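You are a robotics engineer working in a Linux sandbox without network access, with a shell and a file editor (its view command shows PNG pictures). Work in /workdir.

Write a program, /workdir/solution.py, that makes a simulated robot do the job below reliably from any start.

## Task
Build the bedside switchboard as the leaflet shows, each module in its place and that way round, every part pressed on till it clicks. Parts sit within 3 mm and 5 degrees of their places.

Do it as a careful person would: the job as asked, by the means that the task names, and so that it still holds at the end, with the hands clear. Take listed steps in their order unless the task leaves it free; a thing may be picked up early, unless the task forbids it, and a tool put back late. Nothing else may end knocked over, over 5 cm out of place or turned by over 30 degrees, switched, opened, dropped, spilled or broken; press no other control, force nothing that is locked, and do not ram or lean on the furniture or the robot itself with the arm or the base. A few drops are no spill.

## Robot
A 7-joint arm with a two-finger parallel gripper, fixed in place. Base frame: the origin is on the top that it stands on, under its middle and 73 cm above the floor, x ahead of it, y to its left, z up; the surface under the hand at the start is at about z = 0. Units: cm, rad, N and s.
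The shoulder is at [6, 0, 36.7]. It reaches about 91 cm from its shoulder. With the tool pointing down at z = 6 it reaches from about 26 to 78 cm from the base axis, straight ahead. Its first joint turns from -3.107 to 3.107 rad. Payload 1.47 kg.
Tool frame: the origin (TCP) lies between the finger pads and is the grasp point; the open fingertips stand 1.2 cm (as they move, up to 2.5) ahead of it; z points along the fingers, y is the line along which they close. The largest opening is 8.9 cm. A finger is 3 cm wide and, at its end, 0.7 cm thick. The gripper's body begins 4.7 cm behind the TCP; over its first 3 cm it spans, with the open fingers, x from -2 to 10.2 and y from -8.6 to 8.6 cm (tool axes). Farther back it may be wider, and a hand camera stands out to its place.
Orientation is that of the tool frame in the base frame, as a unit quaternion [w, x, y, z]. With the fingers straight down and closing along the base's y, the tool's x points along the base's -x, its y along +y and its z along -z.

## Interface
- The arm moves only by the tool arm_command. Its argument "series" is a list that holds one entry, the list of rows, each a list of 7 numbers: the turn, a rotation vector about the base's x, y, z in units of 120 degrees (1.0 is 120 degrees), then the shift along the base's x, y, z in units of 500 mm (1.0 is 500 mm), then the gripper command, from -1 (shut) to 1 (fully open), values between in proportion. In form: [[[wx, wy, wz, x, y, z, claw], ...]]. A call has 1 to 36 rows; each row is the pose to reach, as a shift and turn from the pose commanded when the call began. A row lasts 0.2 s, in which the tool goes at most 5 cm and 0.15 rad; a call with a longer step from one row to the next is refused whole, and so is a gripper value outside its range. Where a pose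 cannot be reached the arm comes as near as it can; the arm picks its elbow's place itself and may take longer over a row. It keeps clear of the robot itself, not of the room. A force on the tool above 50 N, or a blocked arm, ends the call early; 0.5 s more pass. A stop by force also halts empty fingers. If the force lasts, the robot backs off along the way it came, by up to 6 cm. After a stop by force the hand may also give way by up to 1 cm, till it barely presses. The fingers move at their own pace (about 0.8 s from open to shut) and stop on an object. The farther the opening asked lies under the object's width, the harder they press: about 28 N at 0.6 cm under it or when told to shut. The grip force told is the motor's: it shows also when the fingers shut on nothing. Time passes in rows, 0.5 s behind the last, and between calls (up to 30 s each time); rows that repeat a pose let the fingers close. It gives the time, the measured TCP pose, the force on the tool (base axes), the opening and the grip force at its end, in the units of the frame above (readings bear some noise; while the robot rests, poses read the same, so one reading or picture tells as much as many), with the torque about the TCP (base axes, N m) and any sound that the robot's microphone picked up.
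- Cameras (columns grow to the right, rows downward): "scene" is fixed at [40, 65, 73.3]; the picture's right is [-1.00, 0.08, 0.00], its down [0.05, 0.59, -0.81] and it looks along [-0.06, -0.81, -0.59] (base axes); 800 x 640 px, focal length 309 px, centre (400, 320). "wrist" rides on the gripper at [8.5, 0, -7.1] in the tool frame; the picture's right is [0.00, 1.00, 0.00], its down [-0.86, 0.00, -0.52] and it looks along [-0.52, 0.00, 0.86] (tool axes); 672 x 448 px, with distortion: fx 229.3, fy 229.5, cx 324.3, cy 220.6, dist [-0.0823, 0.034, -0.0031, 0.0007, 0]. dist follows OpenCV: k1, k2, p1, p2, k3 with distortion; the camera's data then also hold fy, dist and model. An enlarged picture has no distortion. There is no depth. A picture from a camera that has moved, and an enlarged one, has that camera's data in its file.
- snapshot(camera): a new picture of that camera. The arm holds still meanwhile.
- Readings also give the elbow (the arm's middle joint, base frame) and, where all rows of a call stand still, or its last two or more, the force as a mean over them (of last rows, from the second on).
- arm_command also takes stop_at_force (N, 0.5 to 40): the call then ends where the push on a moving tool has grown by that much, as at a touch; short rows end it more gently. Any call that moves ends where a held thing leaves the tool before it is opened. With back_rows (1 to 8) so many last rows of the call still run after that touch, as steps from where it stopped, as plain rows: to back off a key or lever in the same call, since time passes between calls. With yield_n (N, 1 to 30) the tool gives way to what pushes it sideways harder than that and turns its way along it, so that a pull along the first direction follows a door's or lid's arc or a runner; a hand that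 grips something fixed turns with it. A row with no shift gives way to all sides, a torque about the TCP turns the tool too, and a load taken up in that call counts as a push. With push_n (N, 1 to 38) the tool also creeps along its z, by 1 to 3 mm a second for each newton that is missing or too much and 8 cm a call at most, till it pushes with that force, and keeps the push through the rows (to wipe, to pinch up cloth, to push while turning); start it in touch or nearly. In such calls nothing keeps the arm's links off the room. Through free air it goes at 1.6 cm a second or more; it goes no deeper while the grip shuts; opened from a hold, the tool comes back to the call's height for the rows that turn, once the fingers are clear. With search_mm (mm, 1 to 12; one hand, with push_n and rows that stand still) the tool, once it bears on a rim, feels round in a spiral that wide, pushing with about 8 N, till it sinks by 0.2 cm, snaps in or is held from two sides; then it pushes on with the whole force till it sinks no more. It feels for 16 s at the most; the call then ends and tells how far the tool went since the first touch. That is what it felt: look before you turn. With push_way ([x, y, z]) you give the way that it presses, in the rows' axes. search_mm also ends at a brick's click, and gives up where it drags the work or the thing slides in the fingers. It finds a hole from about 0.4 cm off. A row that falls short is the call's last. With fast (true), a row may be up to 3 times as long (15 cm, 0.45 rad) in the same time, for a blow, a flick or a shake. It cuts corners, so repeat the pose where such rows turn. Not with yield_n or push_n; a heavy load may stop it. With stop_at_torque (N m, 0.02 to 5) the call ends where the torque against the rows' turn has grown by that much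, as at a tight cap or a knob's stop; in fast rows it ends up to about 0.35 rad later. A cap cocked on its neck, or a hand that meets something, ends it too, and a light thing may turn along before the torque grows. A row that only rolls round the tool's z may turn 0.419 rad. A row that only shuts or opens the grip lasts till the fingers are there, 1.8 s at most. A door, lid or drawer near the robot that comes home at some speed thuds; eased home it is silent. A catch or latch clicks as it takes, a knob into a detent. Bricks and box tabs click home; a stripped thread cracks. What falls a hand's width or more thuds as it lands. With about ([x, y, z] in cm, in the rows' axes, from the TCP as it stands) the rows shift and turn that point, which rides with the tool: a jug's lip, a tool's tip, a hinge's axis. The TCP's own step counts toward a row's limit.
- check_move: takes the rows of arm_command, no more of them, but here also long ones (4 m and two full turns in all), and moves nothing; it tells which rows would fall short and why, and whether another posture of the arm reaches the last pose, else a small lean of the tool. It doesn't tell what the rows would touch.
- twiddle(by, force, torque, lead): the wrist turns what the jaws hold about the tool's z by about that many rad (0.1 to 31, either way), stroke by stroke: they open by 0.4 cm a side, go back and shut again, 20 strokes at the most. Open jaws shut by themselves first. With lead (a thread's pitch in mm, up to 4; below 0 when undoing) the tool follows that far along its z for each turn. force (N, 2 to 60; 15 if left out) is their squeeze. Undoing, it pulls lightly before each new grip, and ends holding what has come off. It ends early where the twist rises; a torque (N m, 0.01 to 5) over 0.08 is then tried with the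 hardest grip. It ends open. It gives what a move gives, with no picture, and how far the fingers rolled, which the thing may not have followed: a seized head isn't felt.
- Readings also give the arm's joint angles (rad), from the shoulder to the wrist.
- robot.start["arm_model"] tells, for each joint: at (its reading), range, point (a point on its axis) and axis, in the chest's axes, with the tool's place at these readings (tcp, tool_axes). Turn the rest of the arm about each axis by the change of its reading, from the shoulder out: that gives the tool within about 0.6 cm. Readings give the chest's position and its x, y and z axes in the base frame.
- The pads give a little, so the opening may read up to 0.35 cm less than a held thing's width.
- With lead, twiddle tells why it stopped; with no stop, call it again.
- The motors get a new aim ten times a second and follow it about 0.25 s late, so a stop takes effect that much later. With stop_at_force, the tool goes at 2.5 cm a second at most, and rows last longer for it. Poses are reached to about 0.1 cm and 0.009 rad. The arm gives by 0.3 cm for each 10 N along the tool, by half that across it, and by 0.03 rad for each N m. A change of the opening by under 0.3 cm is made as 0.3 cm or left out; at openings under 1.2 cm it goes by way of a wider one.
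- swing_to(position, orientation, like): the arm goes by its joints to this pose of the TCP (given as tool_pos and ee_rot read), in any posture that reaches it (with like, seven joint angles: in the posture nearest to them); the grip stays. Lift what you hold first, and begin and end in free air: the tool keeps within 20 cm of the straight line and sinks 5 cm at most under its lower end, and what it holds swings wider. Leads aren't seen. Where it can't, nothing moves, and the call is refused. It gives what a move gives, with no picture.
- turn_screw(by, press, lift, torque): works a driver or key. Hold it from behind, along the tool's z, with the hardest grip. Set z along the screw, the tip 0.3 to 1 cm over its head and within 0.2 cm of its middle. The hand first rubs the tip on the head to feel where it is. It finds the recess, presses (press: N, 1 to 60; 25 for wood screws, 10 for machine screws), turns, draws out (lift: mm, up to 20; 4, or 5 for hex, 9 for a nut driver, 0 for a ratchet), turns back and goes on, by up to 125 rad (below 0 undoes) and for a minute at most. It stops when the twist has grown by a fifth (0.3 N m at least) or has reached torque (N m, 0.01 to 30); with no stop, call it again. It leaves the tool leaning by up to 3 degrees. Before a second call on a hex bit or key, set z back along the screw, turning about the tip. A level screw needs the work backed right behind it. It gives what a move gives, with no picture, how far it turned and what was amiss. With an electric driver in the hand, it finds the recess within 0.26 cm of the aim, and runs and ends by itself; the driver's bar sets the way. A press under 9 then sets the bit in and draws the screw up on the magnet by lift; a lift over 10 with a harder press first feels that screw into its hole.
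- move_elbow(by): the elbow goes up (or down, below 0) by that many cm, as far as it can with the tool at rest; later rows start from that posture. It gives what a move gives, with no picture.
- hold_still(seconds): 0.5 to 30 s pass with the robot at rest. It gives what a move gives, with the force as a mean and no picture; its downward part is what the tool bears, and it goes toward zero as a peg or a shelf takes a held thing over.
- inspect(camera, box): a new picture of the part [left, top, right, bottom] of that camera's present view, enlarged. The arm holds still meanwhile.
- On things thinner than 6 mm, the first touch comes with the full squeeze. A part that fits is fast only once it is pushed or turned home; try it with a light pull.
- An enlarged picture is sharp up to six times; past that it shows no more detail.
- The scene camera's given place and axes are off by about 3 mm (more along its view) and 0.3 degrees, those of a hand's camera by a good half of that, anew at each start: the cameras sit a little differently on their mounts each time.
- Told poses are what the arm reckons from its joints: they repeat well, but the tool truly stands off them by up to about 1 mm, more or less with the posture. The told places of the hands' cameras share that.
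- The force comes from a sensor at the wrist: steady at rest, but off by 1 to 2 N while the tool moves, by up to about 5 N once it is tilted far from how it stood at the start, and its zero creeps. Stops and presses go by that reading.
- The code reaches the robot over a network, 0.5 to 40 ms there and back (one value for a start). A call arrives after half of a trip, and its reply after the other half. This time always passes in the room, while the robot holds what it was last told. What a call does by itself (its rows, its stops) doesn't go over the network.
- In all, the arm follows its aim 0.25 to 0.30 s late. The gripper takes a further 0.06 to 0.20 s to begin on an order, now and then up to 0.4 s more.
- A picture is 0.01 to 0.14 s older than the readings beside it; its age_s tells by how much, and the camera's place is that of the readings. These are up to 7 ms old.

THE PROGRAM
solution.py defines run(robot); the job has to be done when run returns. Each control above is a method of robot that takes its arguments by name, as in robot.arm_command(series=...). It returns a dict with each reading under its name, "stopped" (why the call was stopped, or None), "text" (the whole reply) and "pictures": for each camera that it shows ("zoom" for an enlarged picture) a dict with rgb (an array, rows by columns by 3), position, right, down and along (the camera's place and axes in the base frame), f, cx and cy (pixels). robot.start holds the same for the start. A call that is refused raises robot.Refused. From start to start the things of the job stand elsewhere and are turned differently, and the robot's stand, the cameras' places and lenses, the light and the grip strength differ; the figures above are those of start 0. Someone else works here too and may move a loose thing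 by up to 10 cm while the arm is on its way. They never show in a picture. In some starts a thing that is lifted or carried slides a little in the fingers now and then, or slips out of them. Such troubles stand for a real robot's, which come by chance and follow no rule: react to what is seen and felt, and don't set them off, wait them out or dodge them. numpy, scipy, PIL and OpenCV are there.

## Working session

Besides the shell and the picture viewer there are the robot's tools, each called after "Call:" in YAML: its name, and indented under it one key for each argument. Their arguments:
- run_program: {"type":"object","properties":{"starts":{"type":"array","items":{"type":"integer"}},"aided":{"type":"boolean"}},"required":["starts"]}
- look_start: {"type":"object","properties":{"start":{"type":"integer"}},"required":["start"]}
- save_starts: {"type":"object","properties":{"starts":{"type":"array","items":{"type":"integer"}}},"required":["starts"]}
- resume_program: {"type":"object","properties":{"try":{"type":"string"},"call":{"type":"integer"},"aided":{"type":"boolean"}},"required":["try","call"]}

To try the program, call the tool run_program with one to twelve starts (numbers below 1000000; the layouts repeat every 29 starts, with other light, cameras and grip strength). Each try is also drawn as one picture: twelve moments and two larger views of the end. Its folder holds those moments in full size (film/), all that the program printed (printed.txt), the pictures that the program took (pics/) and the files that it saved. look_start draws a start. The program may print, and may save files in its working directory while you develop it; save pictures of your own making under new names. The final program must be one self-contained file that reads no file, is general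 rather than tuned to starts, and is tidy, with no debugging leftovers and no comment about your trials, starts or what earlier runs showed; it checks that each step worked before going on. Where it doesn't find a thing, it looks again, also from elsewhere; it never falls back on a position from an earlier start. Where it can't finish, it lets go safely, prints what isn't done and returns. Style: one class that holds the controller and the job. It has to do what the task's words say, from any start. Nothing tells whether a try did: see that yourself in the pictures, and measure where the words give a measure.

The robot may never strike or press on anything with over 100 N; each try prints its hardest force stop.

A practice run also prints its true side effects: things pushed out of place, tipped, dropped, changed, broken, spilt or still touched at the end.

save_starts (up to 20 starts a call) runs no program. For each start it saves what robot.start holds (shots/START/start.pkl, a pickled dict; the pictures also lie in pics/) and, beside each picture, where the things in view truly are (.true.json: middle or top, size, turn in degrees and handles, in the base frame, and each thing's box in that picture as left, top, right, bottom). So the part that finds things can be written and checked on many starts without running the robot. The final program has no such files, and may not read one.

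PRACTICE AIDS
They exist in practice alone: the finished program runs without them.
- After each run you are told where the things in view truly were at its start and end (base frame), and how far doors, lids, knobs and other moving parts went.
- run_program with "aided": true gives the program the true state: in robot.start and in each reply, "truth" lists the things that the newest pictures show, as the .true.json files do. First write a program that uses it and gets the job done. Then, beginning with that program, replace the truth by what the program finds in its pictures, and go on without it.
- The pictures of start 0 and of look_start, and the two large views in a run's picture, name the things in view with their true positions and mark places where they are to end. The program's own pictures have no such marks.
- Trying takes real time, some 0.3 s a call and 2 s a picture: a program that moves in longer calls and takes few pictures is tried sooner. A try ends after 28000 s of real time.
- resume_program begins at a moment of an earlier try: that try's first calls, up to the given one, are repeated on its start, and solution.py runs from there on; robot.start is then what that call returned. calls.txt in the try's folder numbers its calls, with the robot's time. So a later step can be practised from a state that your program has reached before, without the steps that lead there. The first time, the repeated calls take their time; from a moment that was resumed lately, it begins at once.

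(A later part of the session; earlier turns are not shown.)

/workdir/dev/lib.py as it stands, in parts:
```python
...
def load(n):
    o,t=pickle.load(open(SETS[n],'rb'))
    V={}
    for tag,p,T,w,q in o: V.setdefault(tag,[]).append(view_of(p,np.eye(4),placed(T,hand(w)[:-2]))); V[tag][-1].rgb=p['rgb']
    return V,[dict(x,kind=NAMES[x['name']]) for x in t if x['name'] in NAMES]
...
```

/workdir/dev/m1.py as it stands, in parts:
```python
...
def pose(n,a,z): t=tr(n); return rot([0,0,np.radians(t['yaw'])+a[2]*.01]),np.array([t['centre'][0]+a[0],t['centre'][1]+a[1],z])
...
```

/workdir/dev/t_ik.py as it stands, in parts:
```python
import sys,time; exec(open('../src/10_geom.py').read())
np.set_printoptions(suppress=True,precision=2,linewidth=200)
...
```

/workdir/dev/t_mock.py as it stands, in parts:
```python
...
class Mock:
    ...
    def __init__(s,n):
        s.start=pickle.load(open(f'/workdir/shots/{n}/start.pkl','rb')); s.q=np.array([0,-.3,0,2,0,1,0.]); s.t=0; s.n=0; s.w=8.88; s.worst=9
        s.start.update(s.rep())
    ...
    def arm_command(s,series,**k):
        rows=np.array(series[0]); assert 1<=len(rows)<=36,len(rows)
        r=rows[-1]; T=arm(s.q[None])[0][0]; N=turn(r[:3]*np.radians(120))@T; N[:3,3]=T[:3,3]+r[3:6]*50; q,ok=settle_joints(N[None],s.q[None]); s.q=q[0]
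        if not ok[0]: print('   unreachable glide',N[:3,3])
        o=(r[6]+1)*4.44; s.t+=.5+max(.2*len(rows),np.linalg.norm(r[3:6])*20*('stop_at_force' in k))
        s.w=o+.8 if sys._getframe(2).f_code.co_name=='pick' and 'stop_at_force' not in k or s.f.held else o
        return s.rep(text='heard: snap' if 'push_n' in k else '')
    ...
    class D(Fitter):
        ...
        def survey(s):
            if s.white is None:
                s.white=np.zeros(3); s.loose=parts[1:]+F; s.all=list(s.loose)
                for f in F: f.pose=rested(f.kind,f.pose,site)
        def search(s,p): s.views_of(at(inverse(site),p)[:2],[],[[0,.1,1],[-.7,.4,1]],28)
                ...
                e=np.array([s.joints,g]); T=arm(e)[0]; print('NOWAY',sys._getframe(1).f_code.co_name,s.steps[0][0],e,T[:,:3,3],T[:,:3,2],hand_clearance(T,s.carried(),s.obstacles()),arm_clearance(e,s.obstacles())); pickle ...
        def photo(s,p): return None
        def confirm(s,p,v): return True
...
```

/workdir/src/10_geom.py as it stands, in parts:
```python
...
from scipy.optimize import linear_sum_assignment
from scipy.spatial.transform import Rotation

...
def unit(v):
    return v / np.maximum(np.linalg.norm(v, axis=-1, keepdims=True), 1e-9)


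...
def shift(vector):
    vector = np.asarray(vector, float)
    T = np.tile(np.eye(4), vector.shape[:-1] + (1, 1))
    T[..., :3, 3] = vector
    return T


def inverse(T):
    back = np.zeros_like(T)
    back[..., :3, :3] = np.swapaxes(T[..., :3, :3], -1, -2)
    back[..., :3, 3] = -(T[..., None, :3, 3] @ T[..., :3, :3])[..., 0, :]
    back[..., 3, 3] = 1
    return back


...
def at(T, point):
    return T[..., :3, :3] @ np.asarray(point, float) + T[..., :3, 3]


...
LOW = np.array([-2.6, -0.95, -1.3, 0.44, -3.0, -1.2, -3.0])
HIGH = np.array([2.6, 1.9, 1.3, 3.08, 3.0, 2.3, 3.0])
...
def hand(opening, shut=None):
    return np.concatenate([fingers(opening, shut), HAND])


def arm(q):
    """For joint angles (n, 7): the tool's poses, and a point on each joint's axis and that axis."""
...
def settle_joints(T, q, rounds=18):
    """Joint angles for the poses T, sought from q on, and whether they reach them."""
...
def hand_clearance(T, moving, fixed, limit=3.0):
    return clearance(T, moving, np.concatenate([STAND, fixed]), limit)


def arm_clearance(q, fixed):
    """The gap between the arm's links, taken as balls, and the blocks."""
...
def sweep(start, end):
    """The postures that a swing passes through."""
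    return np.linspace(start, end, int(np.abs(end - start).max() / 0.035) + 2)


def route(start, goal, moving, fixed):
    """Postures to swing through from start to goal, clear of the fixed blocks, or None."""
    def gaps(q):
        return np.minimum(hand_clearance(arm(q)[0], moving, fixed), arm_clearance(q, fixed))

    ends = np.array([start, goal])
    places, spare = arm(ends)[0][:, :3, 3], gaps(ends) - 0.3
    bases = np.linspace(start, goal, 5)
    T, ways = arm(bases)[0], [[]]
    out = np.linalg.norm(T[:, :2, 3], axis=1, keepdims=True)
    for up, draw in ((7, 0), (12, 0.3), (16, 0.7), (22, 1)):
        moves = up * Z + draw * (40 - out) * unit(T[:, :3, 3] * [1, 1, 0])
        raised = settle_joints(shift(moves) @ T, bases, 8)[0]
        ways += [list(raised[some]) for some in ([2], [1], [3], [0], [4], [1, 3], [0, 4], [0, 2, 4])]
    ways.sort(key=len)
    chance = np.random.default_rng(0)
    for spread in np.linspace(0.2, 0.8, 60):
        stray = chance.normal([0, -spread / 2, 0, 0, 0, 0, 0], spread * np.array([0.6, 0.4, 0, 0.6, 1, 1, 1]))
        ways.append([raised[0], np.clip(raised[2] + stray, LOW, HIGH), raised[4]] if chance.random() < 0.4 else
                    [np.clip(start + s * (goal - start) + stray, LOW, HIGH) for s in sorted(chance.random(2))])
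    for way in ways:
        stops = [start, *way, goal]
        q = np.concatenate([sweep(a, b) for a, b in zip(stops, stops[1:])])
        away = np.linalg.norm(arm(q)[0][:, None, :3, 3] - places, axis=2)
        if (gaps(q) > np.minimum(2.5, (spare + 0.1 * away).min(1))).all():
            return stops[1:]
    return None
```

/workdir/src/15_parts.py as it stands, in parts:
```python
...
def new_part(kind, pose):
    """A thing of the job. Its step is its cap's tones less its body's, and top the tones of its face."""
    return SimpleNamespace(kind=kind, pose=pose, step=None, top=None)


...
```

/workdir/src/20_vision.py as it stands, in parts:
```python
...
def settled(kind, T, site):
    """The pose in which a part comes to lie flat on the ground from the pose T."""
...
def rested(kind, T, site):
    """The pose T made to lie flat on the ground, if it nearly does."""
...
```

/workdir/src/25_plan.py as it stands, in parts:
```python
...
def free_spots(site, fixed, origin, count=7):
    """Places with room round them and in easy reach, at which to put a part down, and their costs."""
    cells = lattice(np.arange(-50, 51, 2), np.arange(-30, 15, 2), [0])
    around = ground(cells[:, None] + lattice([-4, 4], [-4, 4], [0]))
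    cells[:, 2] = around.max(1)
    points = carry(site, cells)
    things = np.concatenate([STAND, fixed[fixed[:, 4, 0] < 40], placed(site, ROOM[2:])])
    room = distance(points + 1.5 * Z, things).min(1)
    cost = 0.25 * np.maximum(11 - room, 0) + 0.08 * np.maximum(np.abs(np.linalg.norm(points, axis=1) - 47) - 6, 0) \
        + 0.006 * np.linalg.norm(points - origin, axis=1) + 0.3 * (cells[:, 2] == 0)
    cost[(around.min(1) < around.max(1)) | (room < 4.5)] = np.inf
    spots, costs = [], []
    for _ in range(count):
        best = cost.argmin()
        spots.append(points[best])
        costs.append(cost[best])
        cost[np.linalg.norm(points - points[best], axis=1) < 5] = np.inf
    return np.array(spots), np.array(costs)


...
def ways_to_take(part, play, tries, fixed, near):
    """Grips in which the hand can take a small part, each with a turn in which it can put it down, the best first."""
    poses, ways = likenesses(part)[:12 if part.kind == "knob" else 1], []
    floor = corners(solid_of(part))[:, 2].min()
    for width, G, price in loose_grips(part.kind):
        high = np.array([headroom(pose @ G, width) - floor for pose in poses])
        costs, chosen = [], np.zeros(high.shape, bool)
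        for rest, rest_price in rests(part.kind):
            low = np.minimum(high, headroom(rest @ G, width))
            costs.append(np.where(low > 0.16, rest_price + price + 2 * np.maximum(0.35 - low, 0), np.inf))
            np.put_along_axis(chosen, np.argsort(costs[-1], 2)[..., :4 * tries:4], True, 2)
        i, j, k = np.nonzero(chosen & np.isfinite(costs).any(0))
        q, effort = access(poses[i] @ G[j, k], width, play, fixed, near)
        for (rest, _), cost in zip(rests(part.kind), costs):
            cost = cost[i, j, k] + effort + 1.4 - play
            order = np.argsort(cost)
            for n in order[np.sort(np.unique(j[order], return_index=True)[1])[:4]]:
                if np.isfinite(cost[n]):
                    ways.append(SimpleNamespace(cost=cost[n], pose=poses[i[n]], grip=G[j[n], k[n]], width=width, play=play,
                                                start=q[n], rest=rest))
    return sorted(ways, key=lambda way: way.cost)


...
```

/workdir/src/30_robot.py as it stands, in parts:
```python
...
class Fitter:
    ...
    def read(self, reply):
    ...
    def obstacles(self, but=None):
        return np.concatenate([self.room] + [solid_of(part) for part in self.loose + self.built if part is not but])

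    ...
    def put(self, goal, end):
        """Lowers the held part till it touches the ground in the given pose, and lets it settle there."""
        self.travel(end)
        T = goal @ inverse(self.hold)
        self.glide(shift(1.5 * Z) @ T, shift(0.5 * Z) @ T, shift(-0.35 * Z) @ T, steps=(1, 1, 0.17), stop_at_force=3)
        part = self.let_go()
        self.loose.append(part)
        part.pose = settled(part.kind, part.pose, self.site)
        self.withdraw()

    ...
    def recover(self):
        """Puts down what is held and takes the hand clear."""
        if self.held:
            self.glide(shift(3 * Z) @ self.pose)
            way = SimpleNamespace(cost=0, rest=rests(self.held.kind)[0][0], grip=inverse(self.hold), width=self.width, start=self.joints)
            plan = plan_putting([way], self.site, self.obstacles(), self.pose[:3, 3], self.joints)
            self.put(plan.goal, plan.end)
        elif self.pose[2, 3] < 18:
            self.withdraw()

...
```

```bash
cd /workdir; python3 - <<'E'
s=open('src/10_geom.py').read()
a=s.index("def route(")
s=s[:a]+'''def route(start, goal, moving, fixed):
    """Postures to swing through from start to goal, clear of the fixed blocks, or None."""
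    def gaps(q):
        return np.minimum(hand_clearance(arm(q)[0], moving, fixed), arm_clearance(q, fixed) + 1)

    def free(q):
        away = np.linalg.norm(arm(q)[0][:, None, :3, 3] - places, axis=2)
        return gaps(q) > np.minimum(2.3, (spare + 0.1 * away).min(1))

    ends = np.array([start, goal])
    places, spare = arm(ends)[0][:, :3, 3], gaps(ends) - 0.25
    if free(sweep(start, goal)).all():
        return [goal]
    bases = np.linspace(start, goal, 5)
    T = arm(bases)[0]
    inward = (42 - np.linalg.norm(T[:, :2, 3], axis=1, keepdims=True)) * unit(T[:, :3, 3] * [1, 1, 0])
    moves = [up * Z + draw * inward for up, draw in ((6, 0), (11, 0.3), (16, 0.7), (22, 1))] + [-7 * T[:, :3, 2]]
    raised = settle_joints((shift(moves) @ T).reshape(-1, 4, 4), np.tile(bases, (len(moves), 1)), 8)[0]
    chance = np.random.default_rng(0)
    strays = chance.normal(0, [0.25, 0.2, 0, 0.25, 0.35, 0.35, 0.35], (8, len(raised), 7)) * chance.uniform(0.4, 1.6, (8, len(raised), 1))
    stops = np.concatenate([raised, np.clip(raised + strays, LOW, HIGH).reshape(-1, 7)])
    stops = np.concatenate([ends, stops[gaps(stops) > 2.7]])
    lengths = np.linalg.norm((stops[:, None] - stops) * [1.5, 1.5, 1, 1, 0.6, 0.6, 0.4], axis=2)
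    costs, proven = 0.7 + lengths + 0.15 * lengths ** 2, set()
    costs[0, 1] = costs[1, 0] = np.inf
    for _ in range(250):
        before, way = dijkstra(costs, indices=1, return_predecessors=True)[1], [0]
        if before[0] < 0:
            break
        for _ in stops:
            way += [before[way[-1]]] * bool(way[-1] != 1)
        for leg in set(zip(way, way[1:])) - proven:
            if not free(sweep(*stops[list(leg)])).all():
                costs[leg] = costs[leg[::-1]] = np.inf
                break
            proven.add(leg)
        else:
            return stops[way[1:]]
    return None
'''
s=s.replace("from scipy.spatial.transform","from scipy.sparse.csgraph import dijkstra\nfrom scipy.spatial.transform")
open('src/10_geom.py','w').write(s)
s=open('src/30_robot.py').read()
s=s.replace("        elif self.pose[2, 3] < 18:\n","        elif hand_clearance(self.pose, hand(self.width), self.obstacles())[0] < 1.2:\n")
open('src/30_robot.py','w').write(s)
s=open('dev/t_mock.py').read()
s=s.replace("        def photo(s,p)","""        def put(s,g,e):
            if len(sys.argv)==2: print('   put',s.held.kind,at(inverse(site),g[:3,3]),g[2,2].round(2),np.linalg.norm(g[:2,3]).round())
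            super().put(g,e)
        def photo(s,p)""")
open('dev/t_mock.py','w').write(s)
E
cd dev; (timeout 550 python3 t_mock.py 0 4 7 8 9 10 2>&1 | head -30 > /tmp/o1.txt &  timeout 550 python3 t_mock.py 12 13 16 19 2>&1 | head -30; timeout 200 python3 t_mock.py 5 2>&1 | head -24; wait); cat /tmp/o1.txt
```

```text
the switchboard is built
12 calls 396 sim 601 cpu 22
NOWAY views_from_above grid [[ 0.   -0.3   0.    2.    0.    1.    0.  ]
 [-0.49 -0.37  0.    2.78 -0.    0.73  1.08]] [[ 54.75   0.    50.43]
 [ 32.95 -14.5   21.  ]] [[ 0.43  0.   -0.9 ]
 [ 0.   -0.   -1.  ]] [-1.67  3.  ] [3.11 5.61]
no clear way
NOWAY views_from_above grid [[ 0.   -0.35  0.    1.91 -0.    1.14  0.  ]
 [-0.49 -0.37  0.    2.78 -0.    0.73  1.08]] [[ 52.61   0.    55.05]
 [ 32.95 -14.5   21.  ]] [[ 0.43  0.   -0.9 ]
 [ 0.   -0.   -1.  ]] [-2.3  3. ] [5.25 5.61]
no clear way
   unreachable glide [  1.14 -53.85   5.15]
the switchboard is built
13 calls 361 sim 554 cpu 23
the switchboard is built
16 calls 389 sim 584 cpu 19
NOWAY pick knob [[ 0.38 -0.09  0.    2.76 -0.    0.48  1.95]
 [ 0.16  0.1   0.38  2.78  3.   -0.27  0.96]] [[36.46 12.01 14.78]
 [21.08  7.89  9.68]] [[ 0. -0. -1.]
 [ 0. -0. -1.]] [2.32 1.82] [7.05 4.12]
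no clear way
NOWAY pick knob [[ 0.38 -0.09  0.    2.76 -0.    0.48  1.95]
 [ 0.16  0.1   0.38  2.78  3.   -0.27  0.96]] [[36.46 12.01 14.78]
 [21.08  7.89  9.68]] [[ 0. -0. -1.]
 [ 0. -0. -1.]] [2.32 1.82] [7.05 4.12]
no clear way
NOWAY pick knob [[ 0.38 -0.09  0.    2.76 -0.    0.48  1.95]
 [ 0.16  0.1   0.38  2.78  3.   -0.27  0.96]] [[36.46 12.01 14.78]
 [21.08  7.89  9.68]] [[ 0. -0. -1.]
   put indicator [-16.  -26.    1.1] 0.0 52.0
   put indicator [-16. -26.   0.] 1.0 52.0
   put switch [46.  14.   1.1] 0.0 48.0
   put switch [-16. -26.   0.] 1.0 52.0
   put switch [-16. -26.   0.] 1.0 52.0
   put dimmer [-16. -26.   0.] 1.0 52.0
   put fan [-16. -26.   0.] 1.0 52.0
   put red [-16. -26.   0.] 1.0 52.0
   put switch [46.  14.   1.1] 0.0 48.0
   put switch [46.  14.   1.1] 0.0 48.0
   put switch [46.  14.   1.1] 0.0 48.0
   put switch [46.  14.   1.1] 0.0 48.0
   put switch [46.  14.   1.1] 0.0 48.0
   put switch [46.  14.   1.1] 0.0 48.0
   put switch [46.  14.   1.1] 0.0 48.0
   put switch [46.  14.   1.1] 0.0 48.0
the switch won't stand upright
   put switch [46.  14.   1.1] 0.0 48.0
   put switch [46.  14.   1.1] 0.0 48.0
   put switch [46.  14.   1.1] 0.0 48.0
   put switch [46.  14.   1.1] 0.0 48.0
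   put switch [46.  14.   1.1] 0.0 48.0
   put switch [46.  14.   1.1] 0.0 48.0
   put switch [46.  14.   1.1] 0.0 48.0
the switchboard is built
0 calls 372 sim 569 cpu 19
the switchboard is built
4 calls 349 sim 530 cpu 15
NOWAY pick knob [[-0.53 -0.01  0.    2.67  0.    0.49 -2.1 ]
 [-0.05  0.09 -0.4   2.79 -3.   -0.27 -0.87]] [[ 36.47 -17.95  14.78]
 [ 21.36  -6.42   9.68]] [[ 0. -0. -1.]
 [ 0.  0. -1.]] [2.32 1.55] [8.5  4.36]
no clear way
NOWAY pick knob [[-0.53 -0.01  0.    2.67  0.    0.49 -2.1 ]
 [-0.05  0.09 -0.4   2.79 -3.   -0.27 -0.87]] [[ 36.47 -17.95  14.78]
 [ 21.36  -6.42   9.68]] [[ 0. -0. -1.]
 [ 0.  0. -1.]] [2.32 1.55] [8.5  4.36]
no clear way
NOWAY pick knob [[-0.53 -0.01  0.    2.67  0.    0.49 -2.1 ]
 [-0.05  0.09 -0.4   2.79 -3.   -0.27 -0.87]] [[ 36.47 -17.95  14.78]
 [ 21.36  -6.42   9.68]] [[ 0. -0. -1.]
 [ 0.  0. -1.]] [2.32 1.55] [8.5  4.36]
no clear way
NOWAY pick knob [[-0.53 -0.01  0.    2.67  0.    0.49 -2.1 ]
 [-0.05  0.09 -0.4   2.79 -3.   -0.27 -0.87]] [[ 36.47 -17.95  14.78]
 [ 21.36  -6.42   9.68]] [[ 0. -0. -1.]
 [ 0.  0. -1.]] [2.32 1.55] [8.5  4.36]
no clear way
NOWAY pick knob [[-0.53 -0.01  0.    2.67  0.    0.49 -2.1 ]
 [-0.05  0.09 -0.4   2.79 -3.   -0.27 -0.87]] [[ 36.47 -17.95  14.78]
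 [ 21.36  -6.42   9.68]] [[ 0. -0. -1.]
 [ 0.  0. -1.]] [2.32 1.55] [8.5  4.36]
no clear way
NOWAY pick knob [[-0.53 -0.01  0.    2.67  0.    0.49 -2.1 ]
```

```bash
cd /workdir/dev; cat > t_nw.py <<'E'
from lib import *
e,moving,fixed=pickle.load(open('/tmp/nw.pkl','rb')); print(e)
T=arm(e)[0]
for up,draw in ((3,0),(6,0),(11,.3),(16,.7),(22,1)):
    inward=(42-np.linalg.norm(T[:,:2,3],axis=1,keepdims=True))*unit(T[:,:3,3]*[1,1,0])
    r,ok=settle_joints(shift(up*Z+draw*inward)@T,e,8); print(up,r,ok)
    for a,b in ((e[0],r[0]),(r[0],r[1]),(r[1],e[1])):
        q=sweep(a,b); print('    ',hand_clearance(arm(q)[0],moving,fixed).min().round(2),arm_clearance(q,fixed).min().round(2), hand_clearance(arm(q)[0],moving,fixed)[-8:])
E
python3 t_nw.py
```

```text
[[-0.25  1.16 -0.    1.09  0.99  0.97 -1.97]
 [ 1.46  0.8   0.    1.68 -0.44  1.36 -0.38]]
3 [[-0.25  1.09 -0.    1.13  0.97  0.99 -1.94]
 [ 1.46  0.74  0.    1.7  -0.44  1.4  -0.4 ]] [ True  True]
     2.8 12.44 [2.8 3.  3. ]
     -10.07 -5.78 [3. 3. 3. 3. 3. 3. 3. 3.]
     3.0 12.04 [3. 3. 3.]
6 [[-0.25  1.03 -0.    1.15  0.96  1.01 -1.91]
 [ 1.47  0.68  0.    1.71 -0.43  1.45 -0.42]] [ True  True]
     2.8 12.44 [2.8 3.  3.  3.  3. ]
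     -9.29 -4.41 [3. 3. 3. 3. 3. 3. 3. 3.]
     3.0 12.04 [3. 3. 3. 3. 3.]
11 [[-0.28  0.59 -0.    1.76  1.04  0.94 -2.09]
 [ 1.48  0.55  0.    1.76 -0.42  1.52 -0.44]] [ True  True]
     2.8 12.44 [3. 3. 3. 3. 3. 3. 3. 3.]
     -0.64 3.65 [3. 3. 3. 3. 3. 3. 3. 3.]
     3.0 10.95 [3. 3. 3. 3. 3. 3. 3. 3.]
16 [[-0.35  0.1  -0.01  2.3   1.04  0.96 -2.18]
 [ 1.49  0.42  0.01  1.81 -0.41  1.6  -0.46]] [ True  True]
     2.8 12.44 [3. 3. 3. 3. 3. 3. 3. 3.]
     3.0 3.22 [3. 3. 3. 3. 3. 3. 3. 3.]
     3.0 9.84 [3. 3. 3. 3. 3. 3. 3. 3.]
22 [[-0.48 -0.35 -0.02  2.59  0.89  1.12 -2.09]
 [ 1.51  0.3   0.01  1.8  -0.4   1.73 -0.5 ]] [ True  True]
     2.8 10.15 [3. 3. 3. 3. 3. 3. 3. 3.]
     3.0 1.94 [3. 3. 3. 3. 3. 3. 3. 3.]
     3.0 8.26 [3. 3. 3. 3. 3. 3. 3. 3.]
```

```bash
cd /workdir; python3 - <<'E'
s=open('src/10_geom.py').read()
a=s.index("    chance = np.random.default_rng(0)\n    strays")
s=s[:a]+'''    chance = np.random.default_rng(0)
    for spread in (0, 0.6, 1, 1.5):
        strays = raised + chance.normal(0, spread * np.array([0.25, 0.2, 0, 0.25, 0.35, 0.35, 0.35]), raised.shape)
        stops = np.clip(np.concatenate([raised[-10:], strays]) if spread else raised, LOW, HIGH)
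        way = shortest_way(np.concatenate([ends, stops[free(stops)]]), lambda a, b: free(sweep(a, b)).all())
        if way is not None:
            return way
    return None
'''
s=s.replace('''def route(''','''def shortest_way(stops, passable):
    """The stops on a short way from the first posture to the second, or None. Legs are tested only when needed."""
    lengths = np.linalg.norm((stops[:, None] - stops) * [1.5, 1.5, 1, 1, 0.6, 0.6, 0.4], axis=2)
    costs, proven = 0.7 + lengths + 0.15 * lengths ** 2, set()
    for _ in range(costs.size):
        before, way = dijkstra(costs, indices=1, return_predecessors=True)[1], [0]
        if before[0] < 0:
            break
        for _ in stops:
            way += [before[way[-1]]] if way[-1] != 1 else []
        for leg in set(zip(way, way[1:])) - proven:
            if not passable(*stops[list(leg)]):
                costs[leg] = costs[leg[::-1]] = np.inf
                break
            proven.add(leg)
        else:
            return stops[way[1:]]
    return None


def route(''')
s=s.replace('''    moves = [up * Z + draw * inward for up, draw in ((6, 0), (11, 0.3), (16, 0.7), (22, 1))] + [-7 * T[:, :3, 2]]''','''    moves = [-7 * T[:, :3, 2]] + [up * Z + draw * inward for up, draw in ((6, 0), (11, 0.3), (15, 0.75), (21, 1))]''')
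open('src/10_geom.py','w').write(s)
s=open('src/25_plan.py').read()
s=s.replace('''        + 0.006 * np.linalg.norm(points - origin, axis=1) + 0.3 * (cells[:, 2] == 0)''','''        + 0.006 * np.linalg.norm(points - origin, axis=1) + 0.3 * (cells[:, 2] == 0) + 0.06 * np.maximum(cells[:, 0] - 33, 0)''')
s=s.replace('''            costs.append(np.where(low > 0.16, rest_price + price''','''            costs.append(np.where(low > 0.16, rest_price * (1 + part.moves) + price''')
open('src/25_plan.py','w').write(s)
s=open('src/15_parts.py').read()
s=s.replace("step=None, top=None)","step=None, top=None, moves=0)")
open('src/15_parts.py','w').write(s)
s=open('src/30_robot.py').read()
s=s.replace("        part.pose = settled(part.kind, part.pose, self.site)\n","        part.pose, part.moves = settled(part.kind, part.pose, self.site), part.moves + 1\n")
open('src/30_robot.py','w').write(s)
s=open('dev/t_mock.py').read()
s=s.replace("for f in F: f.pose=rested(f.kind,f.pose,site)","for f in s.loose: f.pose=rested(f.kind,f.pose,site); f.moves=0").replace("s.q=np.array([0,-.3,0,2,0,1,0.])","s.q=np.array([0,-.5,0,2.6,0,1,0.])").replace("open('/tmp/nw.pkl'","open(f'/tmp/nw{n}.pkl'")
s=s.replace("print('   unreachable glide',N[:3,3])","print('   unreachable glide',sys._getframe(2).f_code.co_name,N[:3,3],s.q)")
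open('dev/t_mock.py','w').write(s)
E
cd dev; (timeout 550 python3 t_mock.py 0 4 7 8 9 10 2>&1 | uniq | awk '!s[$0]++' > /tmp/o1.txt &  timeout 550 python3 t_mock.py 5 12 13 16 19 2>&1 | awk '!s[$0]++'; wait); cat /tmp/o1.txt
```

```text
the switch won't stand upright
the switchboard is built
5 calls 585 sim 843 cpu 30
12 calls 398 sim 601 cpu 16
13 calls 357 sim 547 cpu 17
16 calls 393 sim 584 cpu 17
NOWAY pick knob [[ 0.38 -0.09  0.    2.76 -0.    0.48  1.95]
 [ 0.16  0.1   0.38  2.78  3.   -0.27  0.96]] [[36.46 12.01 14.78]
 [21.08  7.89  9.68]] [[ 0. -0. -1.]
 [ 0. -0. -1.]] [2.32 1.82] [7.05 4.12]
no clear way
not done: knob
19 calls 361 sim 542 cpu 23
the switchboard is built
0 calls 373 sim 565 cpu 14
4 calls 353 sim 533 cpu 12
NOWAY pick knob [[-0.53 -0.01  0.    2.67  0.    0.49 -2.1 ]
 [-0.05  0.09 -0.4   2.79 -3.   -0.27 -0.87]] [[ 36.47 -17.95  14.78]
 [ 21.36  -6.42   9.68]] [[ 0. -0. -1.]
 [ 0.  0. -1.]] [2.32 1.55] [8.5  4.36]
no clear way
not done: knob
7 calls 343 sim 524 cpu 20
8 calls 330 sim 498 cpu 13
  raked
9 calls 355 sim 530 cpu 18
10 calls 393 sim 588 cpu 15
```

```bash
cd /workdir; ls -la . src dev; wc -l src/*.py; cat dev/build.sh; cat dev/guard.py
```

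```text
.:
total 68
drwxr-xr-x  8 agent agent  4096 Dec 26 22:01 .
drwxr-xr-x 22 root  root   4096 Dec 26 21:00 ..
drwxr-xr-x  2 agent agent  4096 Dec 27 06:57 dev
drwxr-xr-x  2 agent agent  4096 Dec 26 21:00 pics
drwxr-xr-x 30 agent agent  4096 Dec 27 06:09 runs
drwxr-xr-x 22 agent agent  4096 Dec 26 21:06 shots
-rw-r--r--  1 agent agent 22083 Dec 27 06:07 solution.py
drwxr-xr-x  2 agent agent  4096 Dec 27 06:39 src
drwxr-xr-x  3 agent agent  4096 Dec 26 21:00 start0
-rw-r--r--  1 agent agent  1138 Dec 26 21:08 summ.py

dev:
total 280
drwxr-xr-x 2 agent agent  4096 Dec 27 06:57 .
drwxr-xr-x 8 agent agent  4096 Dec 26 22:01 ..
-rw-r--r-- 1 agent agent  2379 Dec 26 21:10 base0.py
-rw-r--r-- 1 agent agent  8526 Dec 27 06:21 big.pkl
-rwxr-xr-x 1 agent agent   422 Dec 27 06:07 build.sh
-rw-r--r-- 1 agent agent  2909 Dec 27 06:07 collect_tail.py
-rw-r--r-- 1 agent agent  6451 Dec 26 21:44 exp_head.py
-rw-r--r-- 1 agent agent  5707 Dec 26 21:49 exp_lib.py
-rw-r--r-- 1 agent agent    98 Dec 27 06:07 guard.py
-rw-r--r-- 1 agent agent  1539 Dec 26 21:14 kin0.py
-rw-r--r-- 1 agent agent  1950 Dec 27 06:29 lib.py
-rw-r--r-- 1 agent agent   973 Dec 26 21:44 look0.py
-rw-r--r-- 1 agent agent  1602 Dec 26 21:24 m1.py
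-rw-r--r-- 1 agent agent  2359 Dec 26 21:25 m2.py
-rw-r--r-- 1 agent agent  1316 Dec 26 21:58 m3.py
-rw-r--r-- 1 agent agent  3472 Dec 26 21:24 meas.py
-rw-r--r-- 1 agent agent   596 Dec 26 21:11 mont.py
-rw-r--r-- 1 agent agent 56179 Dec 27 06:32 small.pkl
-rw-r--r-- 1 agent agent  1051 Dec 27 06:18 t.py
-rw-r--r-- 1 agent agent  1191 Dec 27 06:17 t_big.py
-rw-r--r-- 1 agent agent  1198 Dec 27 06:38 t_id.py
-rw-r--r-- 1 agent agent  1130 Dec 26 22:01 t_ik.py
-rw-r--r-- 1 agent agent  1493 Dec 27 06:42 t_k.py
-rw-r--r-- 1 agent agent  2813 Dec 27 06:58 t_mock.py
-rw-r--r-- 1 agent agent   530 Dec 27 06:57 t_nw.py
-rw-r--r-- 1 agent agent  1948 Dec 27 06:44 t_plan.py
-rw-r--r-- 1 agent agent  1168 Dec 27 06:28 t_small.py
-rw-r--r-- 1 agent agent   405 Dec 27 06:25 v1.py
-rw-r--r-- 1 agent agent   544 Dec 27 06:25 v2.py
-rw-r--r-- 1 agent agent   751 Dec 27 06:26 v3.py
-rw-r--r-- 1 agent agent   182 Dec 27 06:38 v4.py
-rw-r--r-- 1 agent agent   424 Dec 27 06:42 v5.py
-rw-r--r-- 1 agent agent 78227 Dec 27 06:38 world.pkl
-rw-r--r-- 1 agent agent  1479 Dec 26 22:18 x_swing.py

src:
total 96
drwxr-xr-x 2 agent agent  4096 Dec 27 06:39 .
drwxr-xr-x 8 agent agent  4096 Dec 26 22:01 ..
-rw-r--r-- 1 agent agent 14322 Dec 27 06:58 10_geom.py
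-rw-r--r-- 1 agent agent  4922 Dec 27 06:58 15_parts.py
-rw-r--r-- 1 agent agent 24588 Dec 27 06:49 20_vision.py
-rw-r--r-- 1 agent agent 11703 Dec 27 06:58 25_plan.py
-rw-r--r-- 1 agent agent 23272 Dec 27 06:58 30_robot.py
  340 src/10_geom.py
   94 src/15_parts.py
  444 src/20_vision.py
  211 src/25_plan.py
  468 src/30_robot.py
 1557 total
#!/bin/bash
# build.sh [guard_seconds tail.py ...] : concatenates src/*.py (and, for practice, a wall-clock guard and tails) into solution.py
cd /workdir; cat src/[0-9]*.py > solution.py
if [ $# -gt 0 ]; then sed "s/GUARD/$1/" dev/guard.py >> solution.py; shift; [ $# -gt 0 ] && cat "$@" >> solution.py; fi
python3 -c "import ast;ast.parse(open('solution.py').read())"; wc -l solution.py; grep -n "^\s*while " solution.py

import faulthandler,sys
faulthandler.dump_traceback_later(GUARD, exit=True, file=sys.__stderr__)
```

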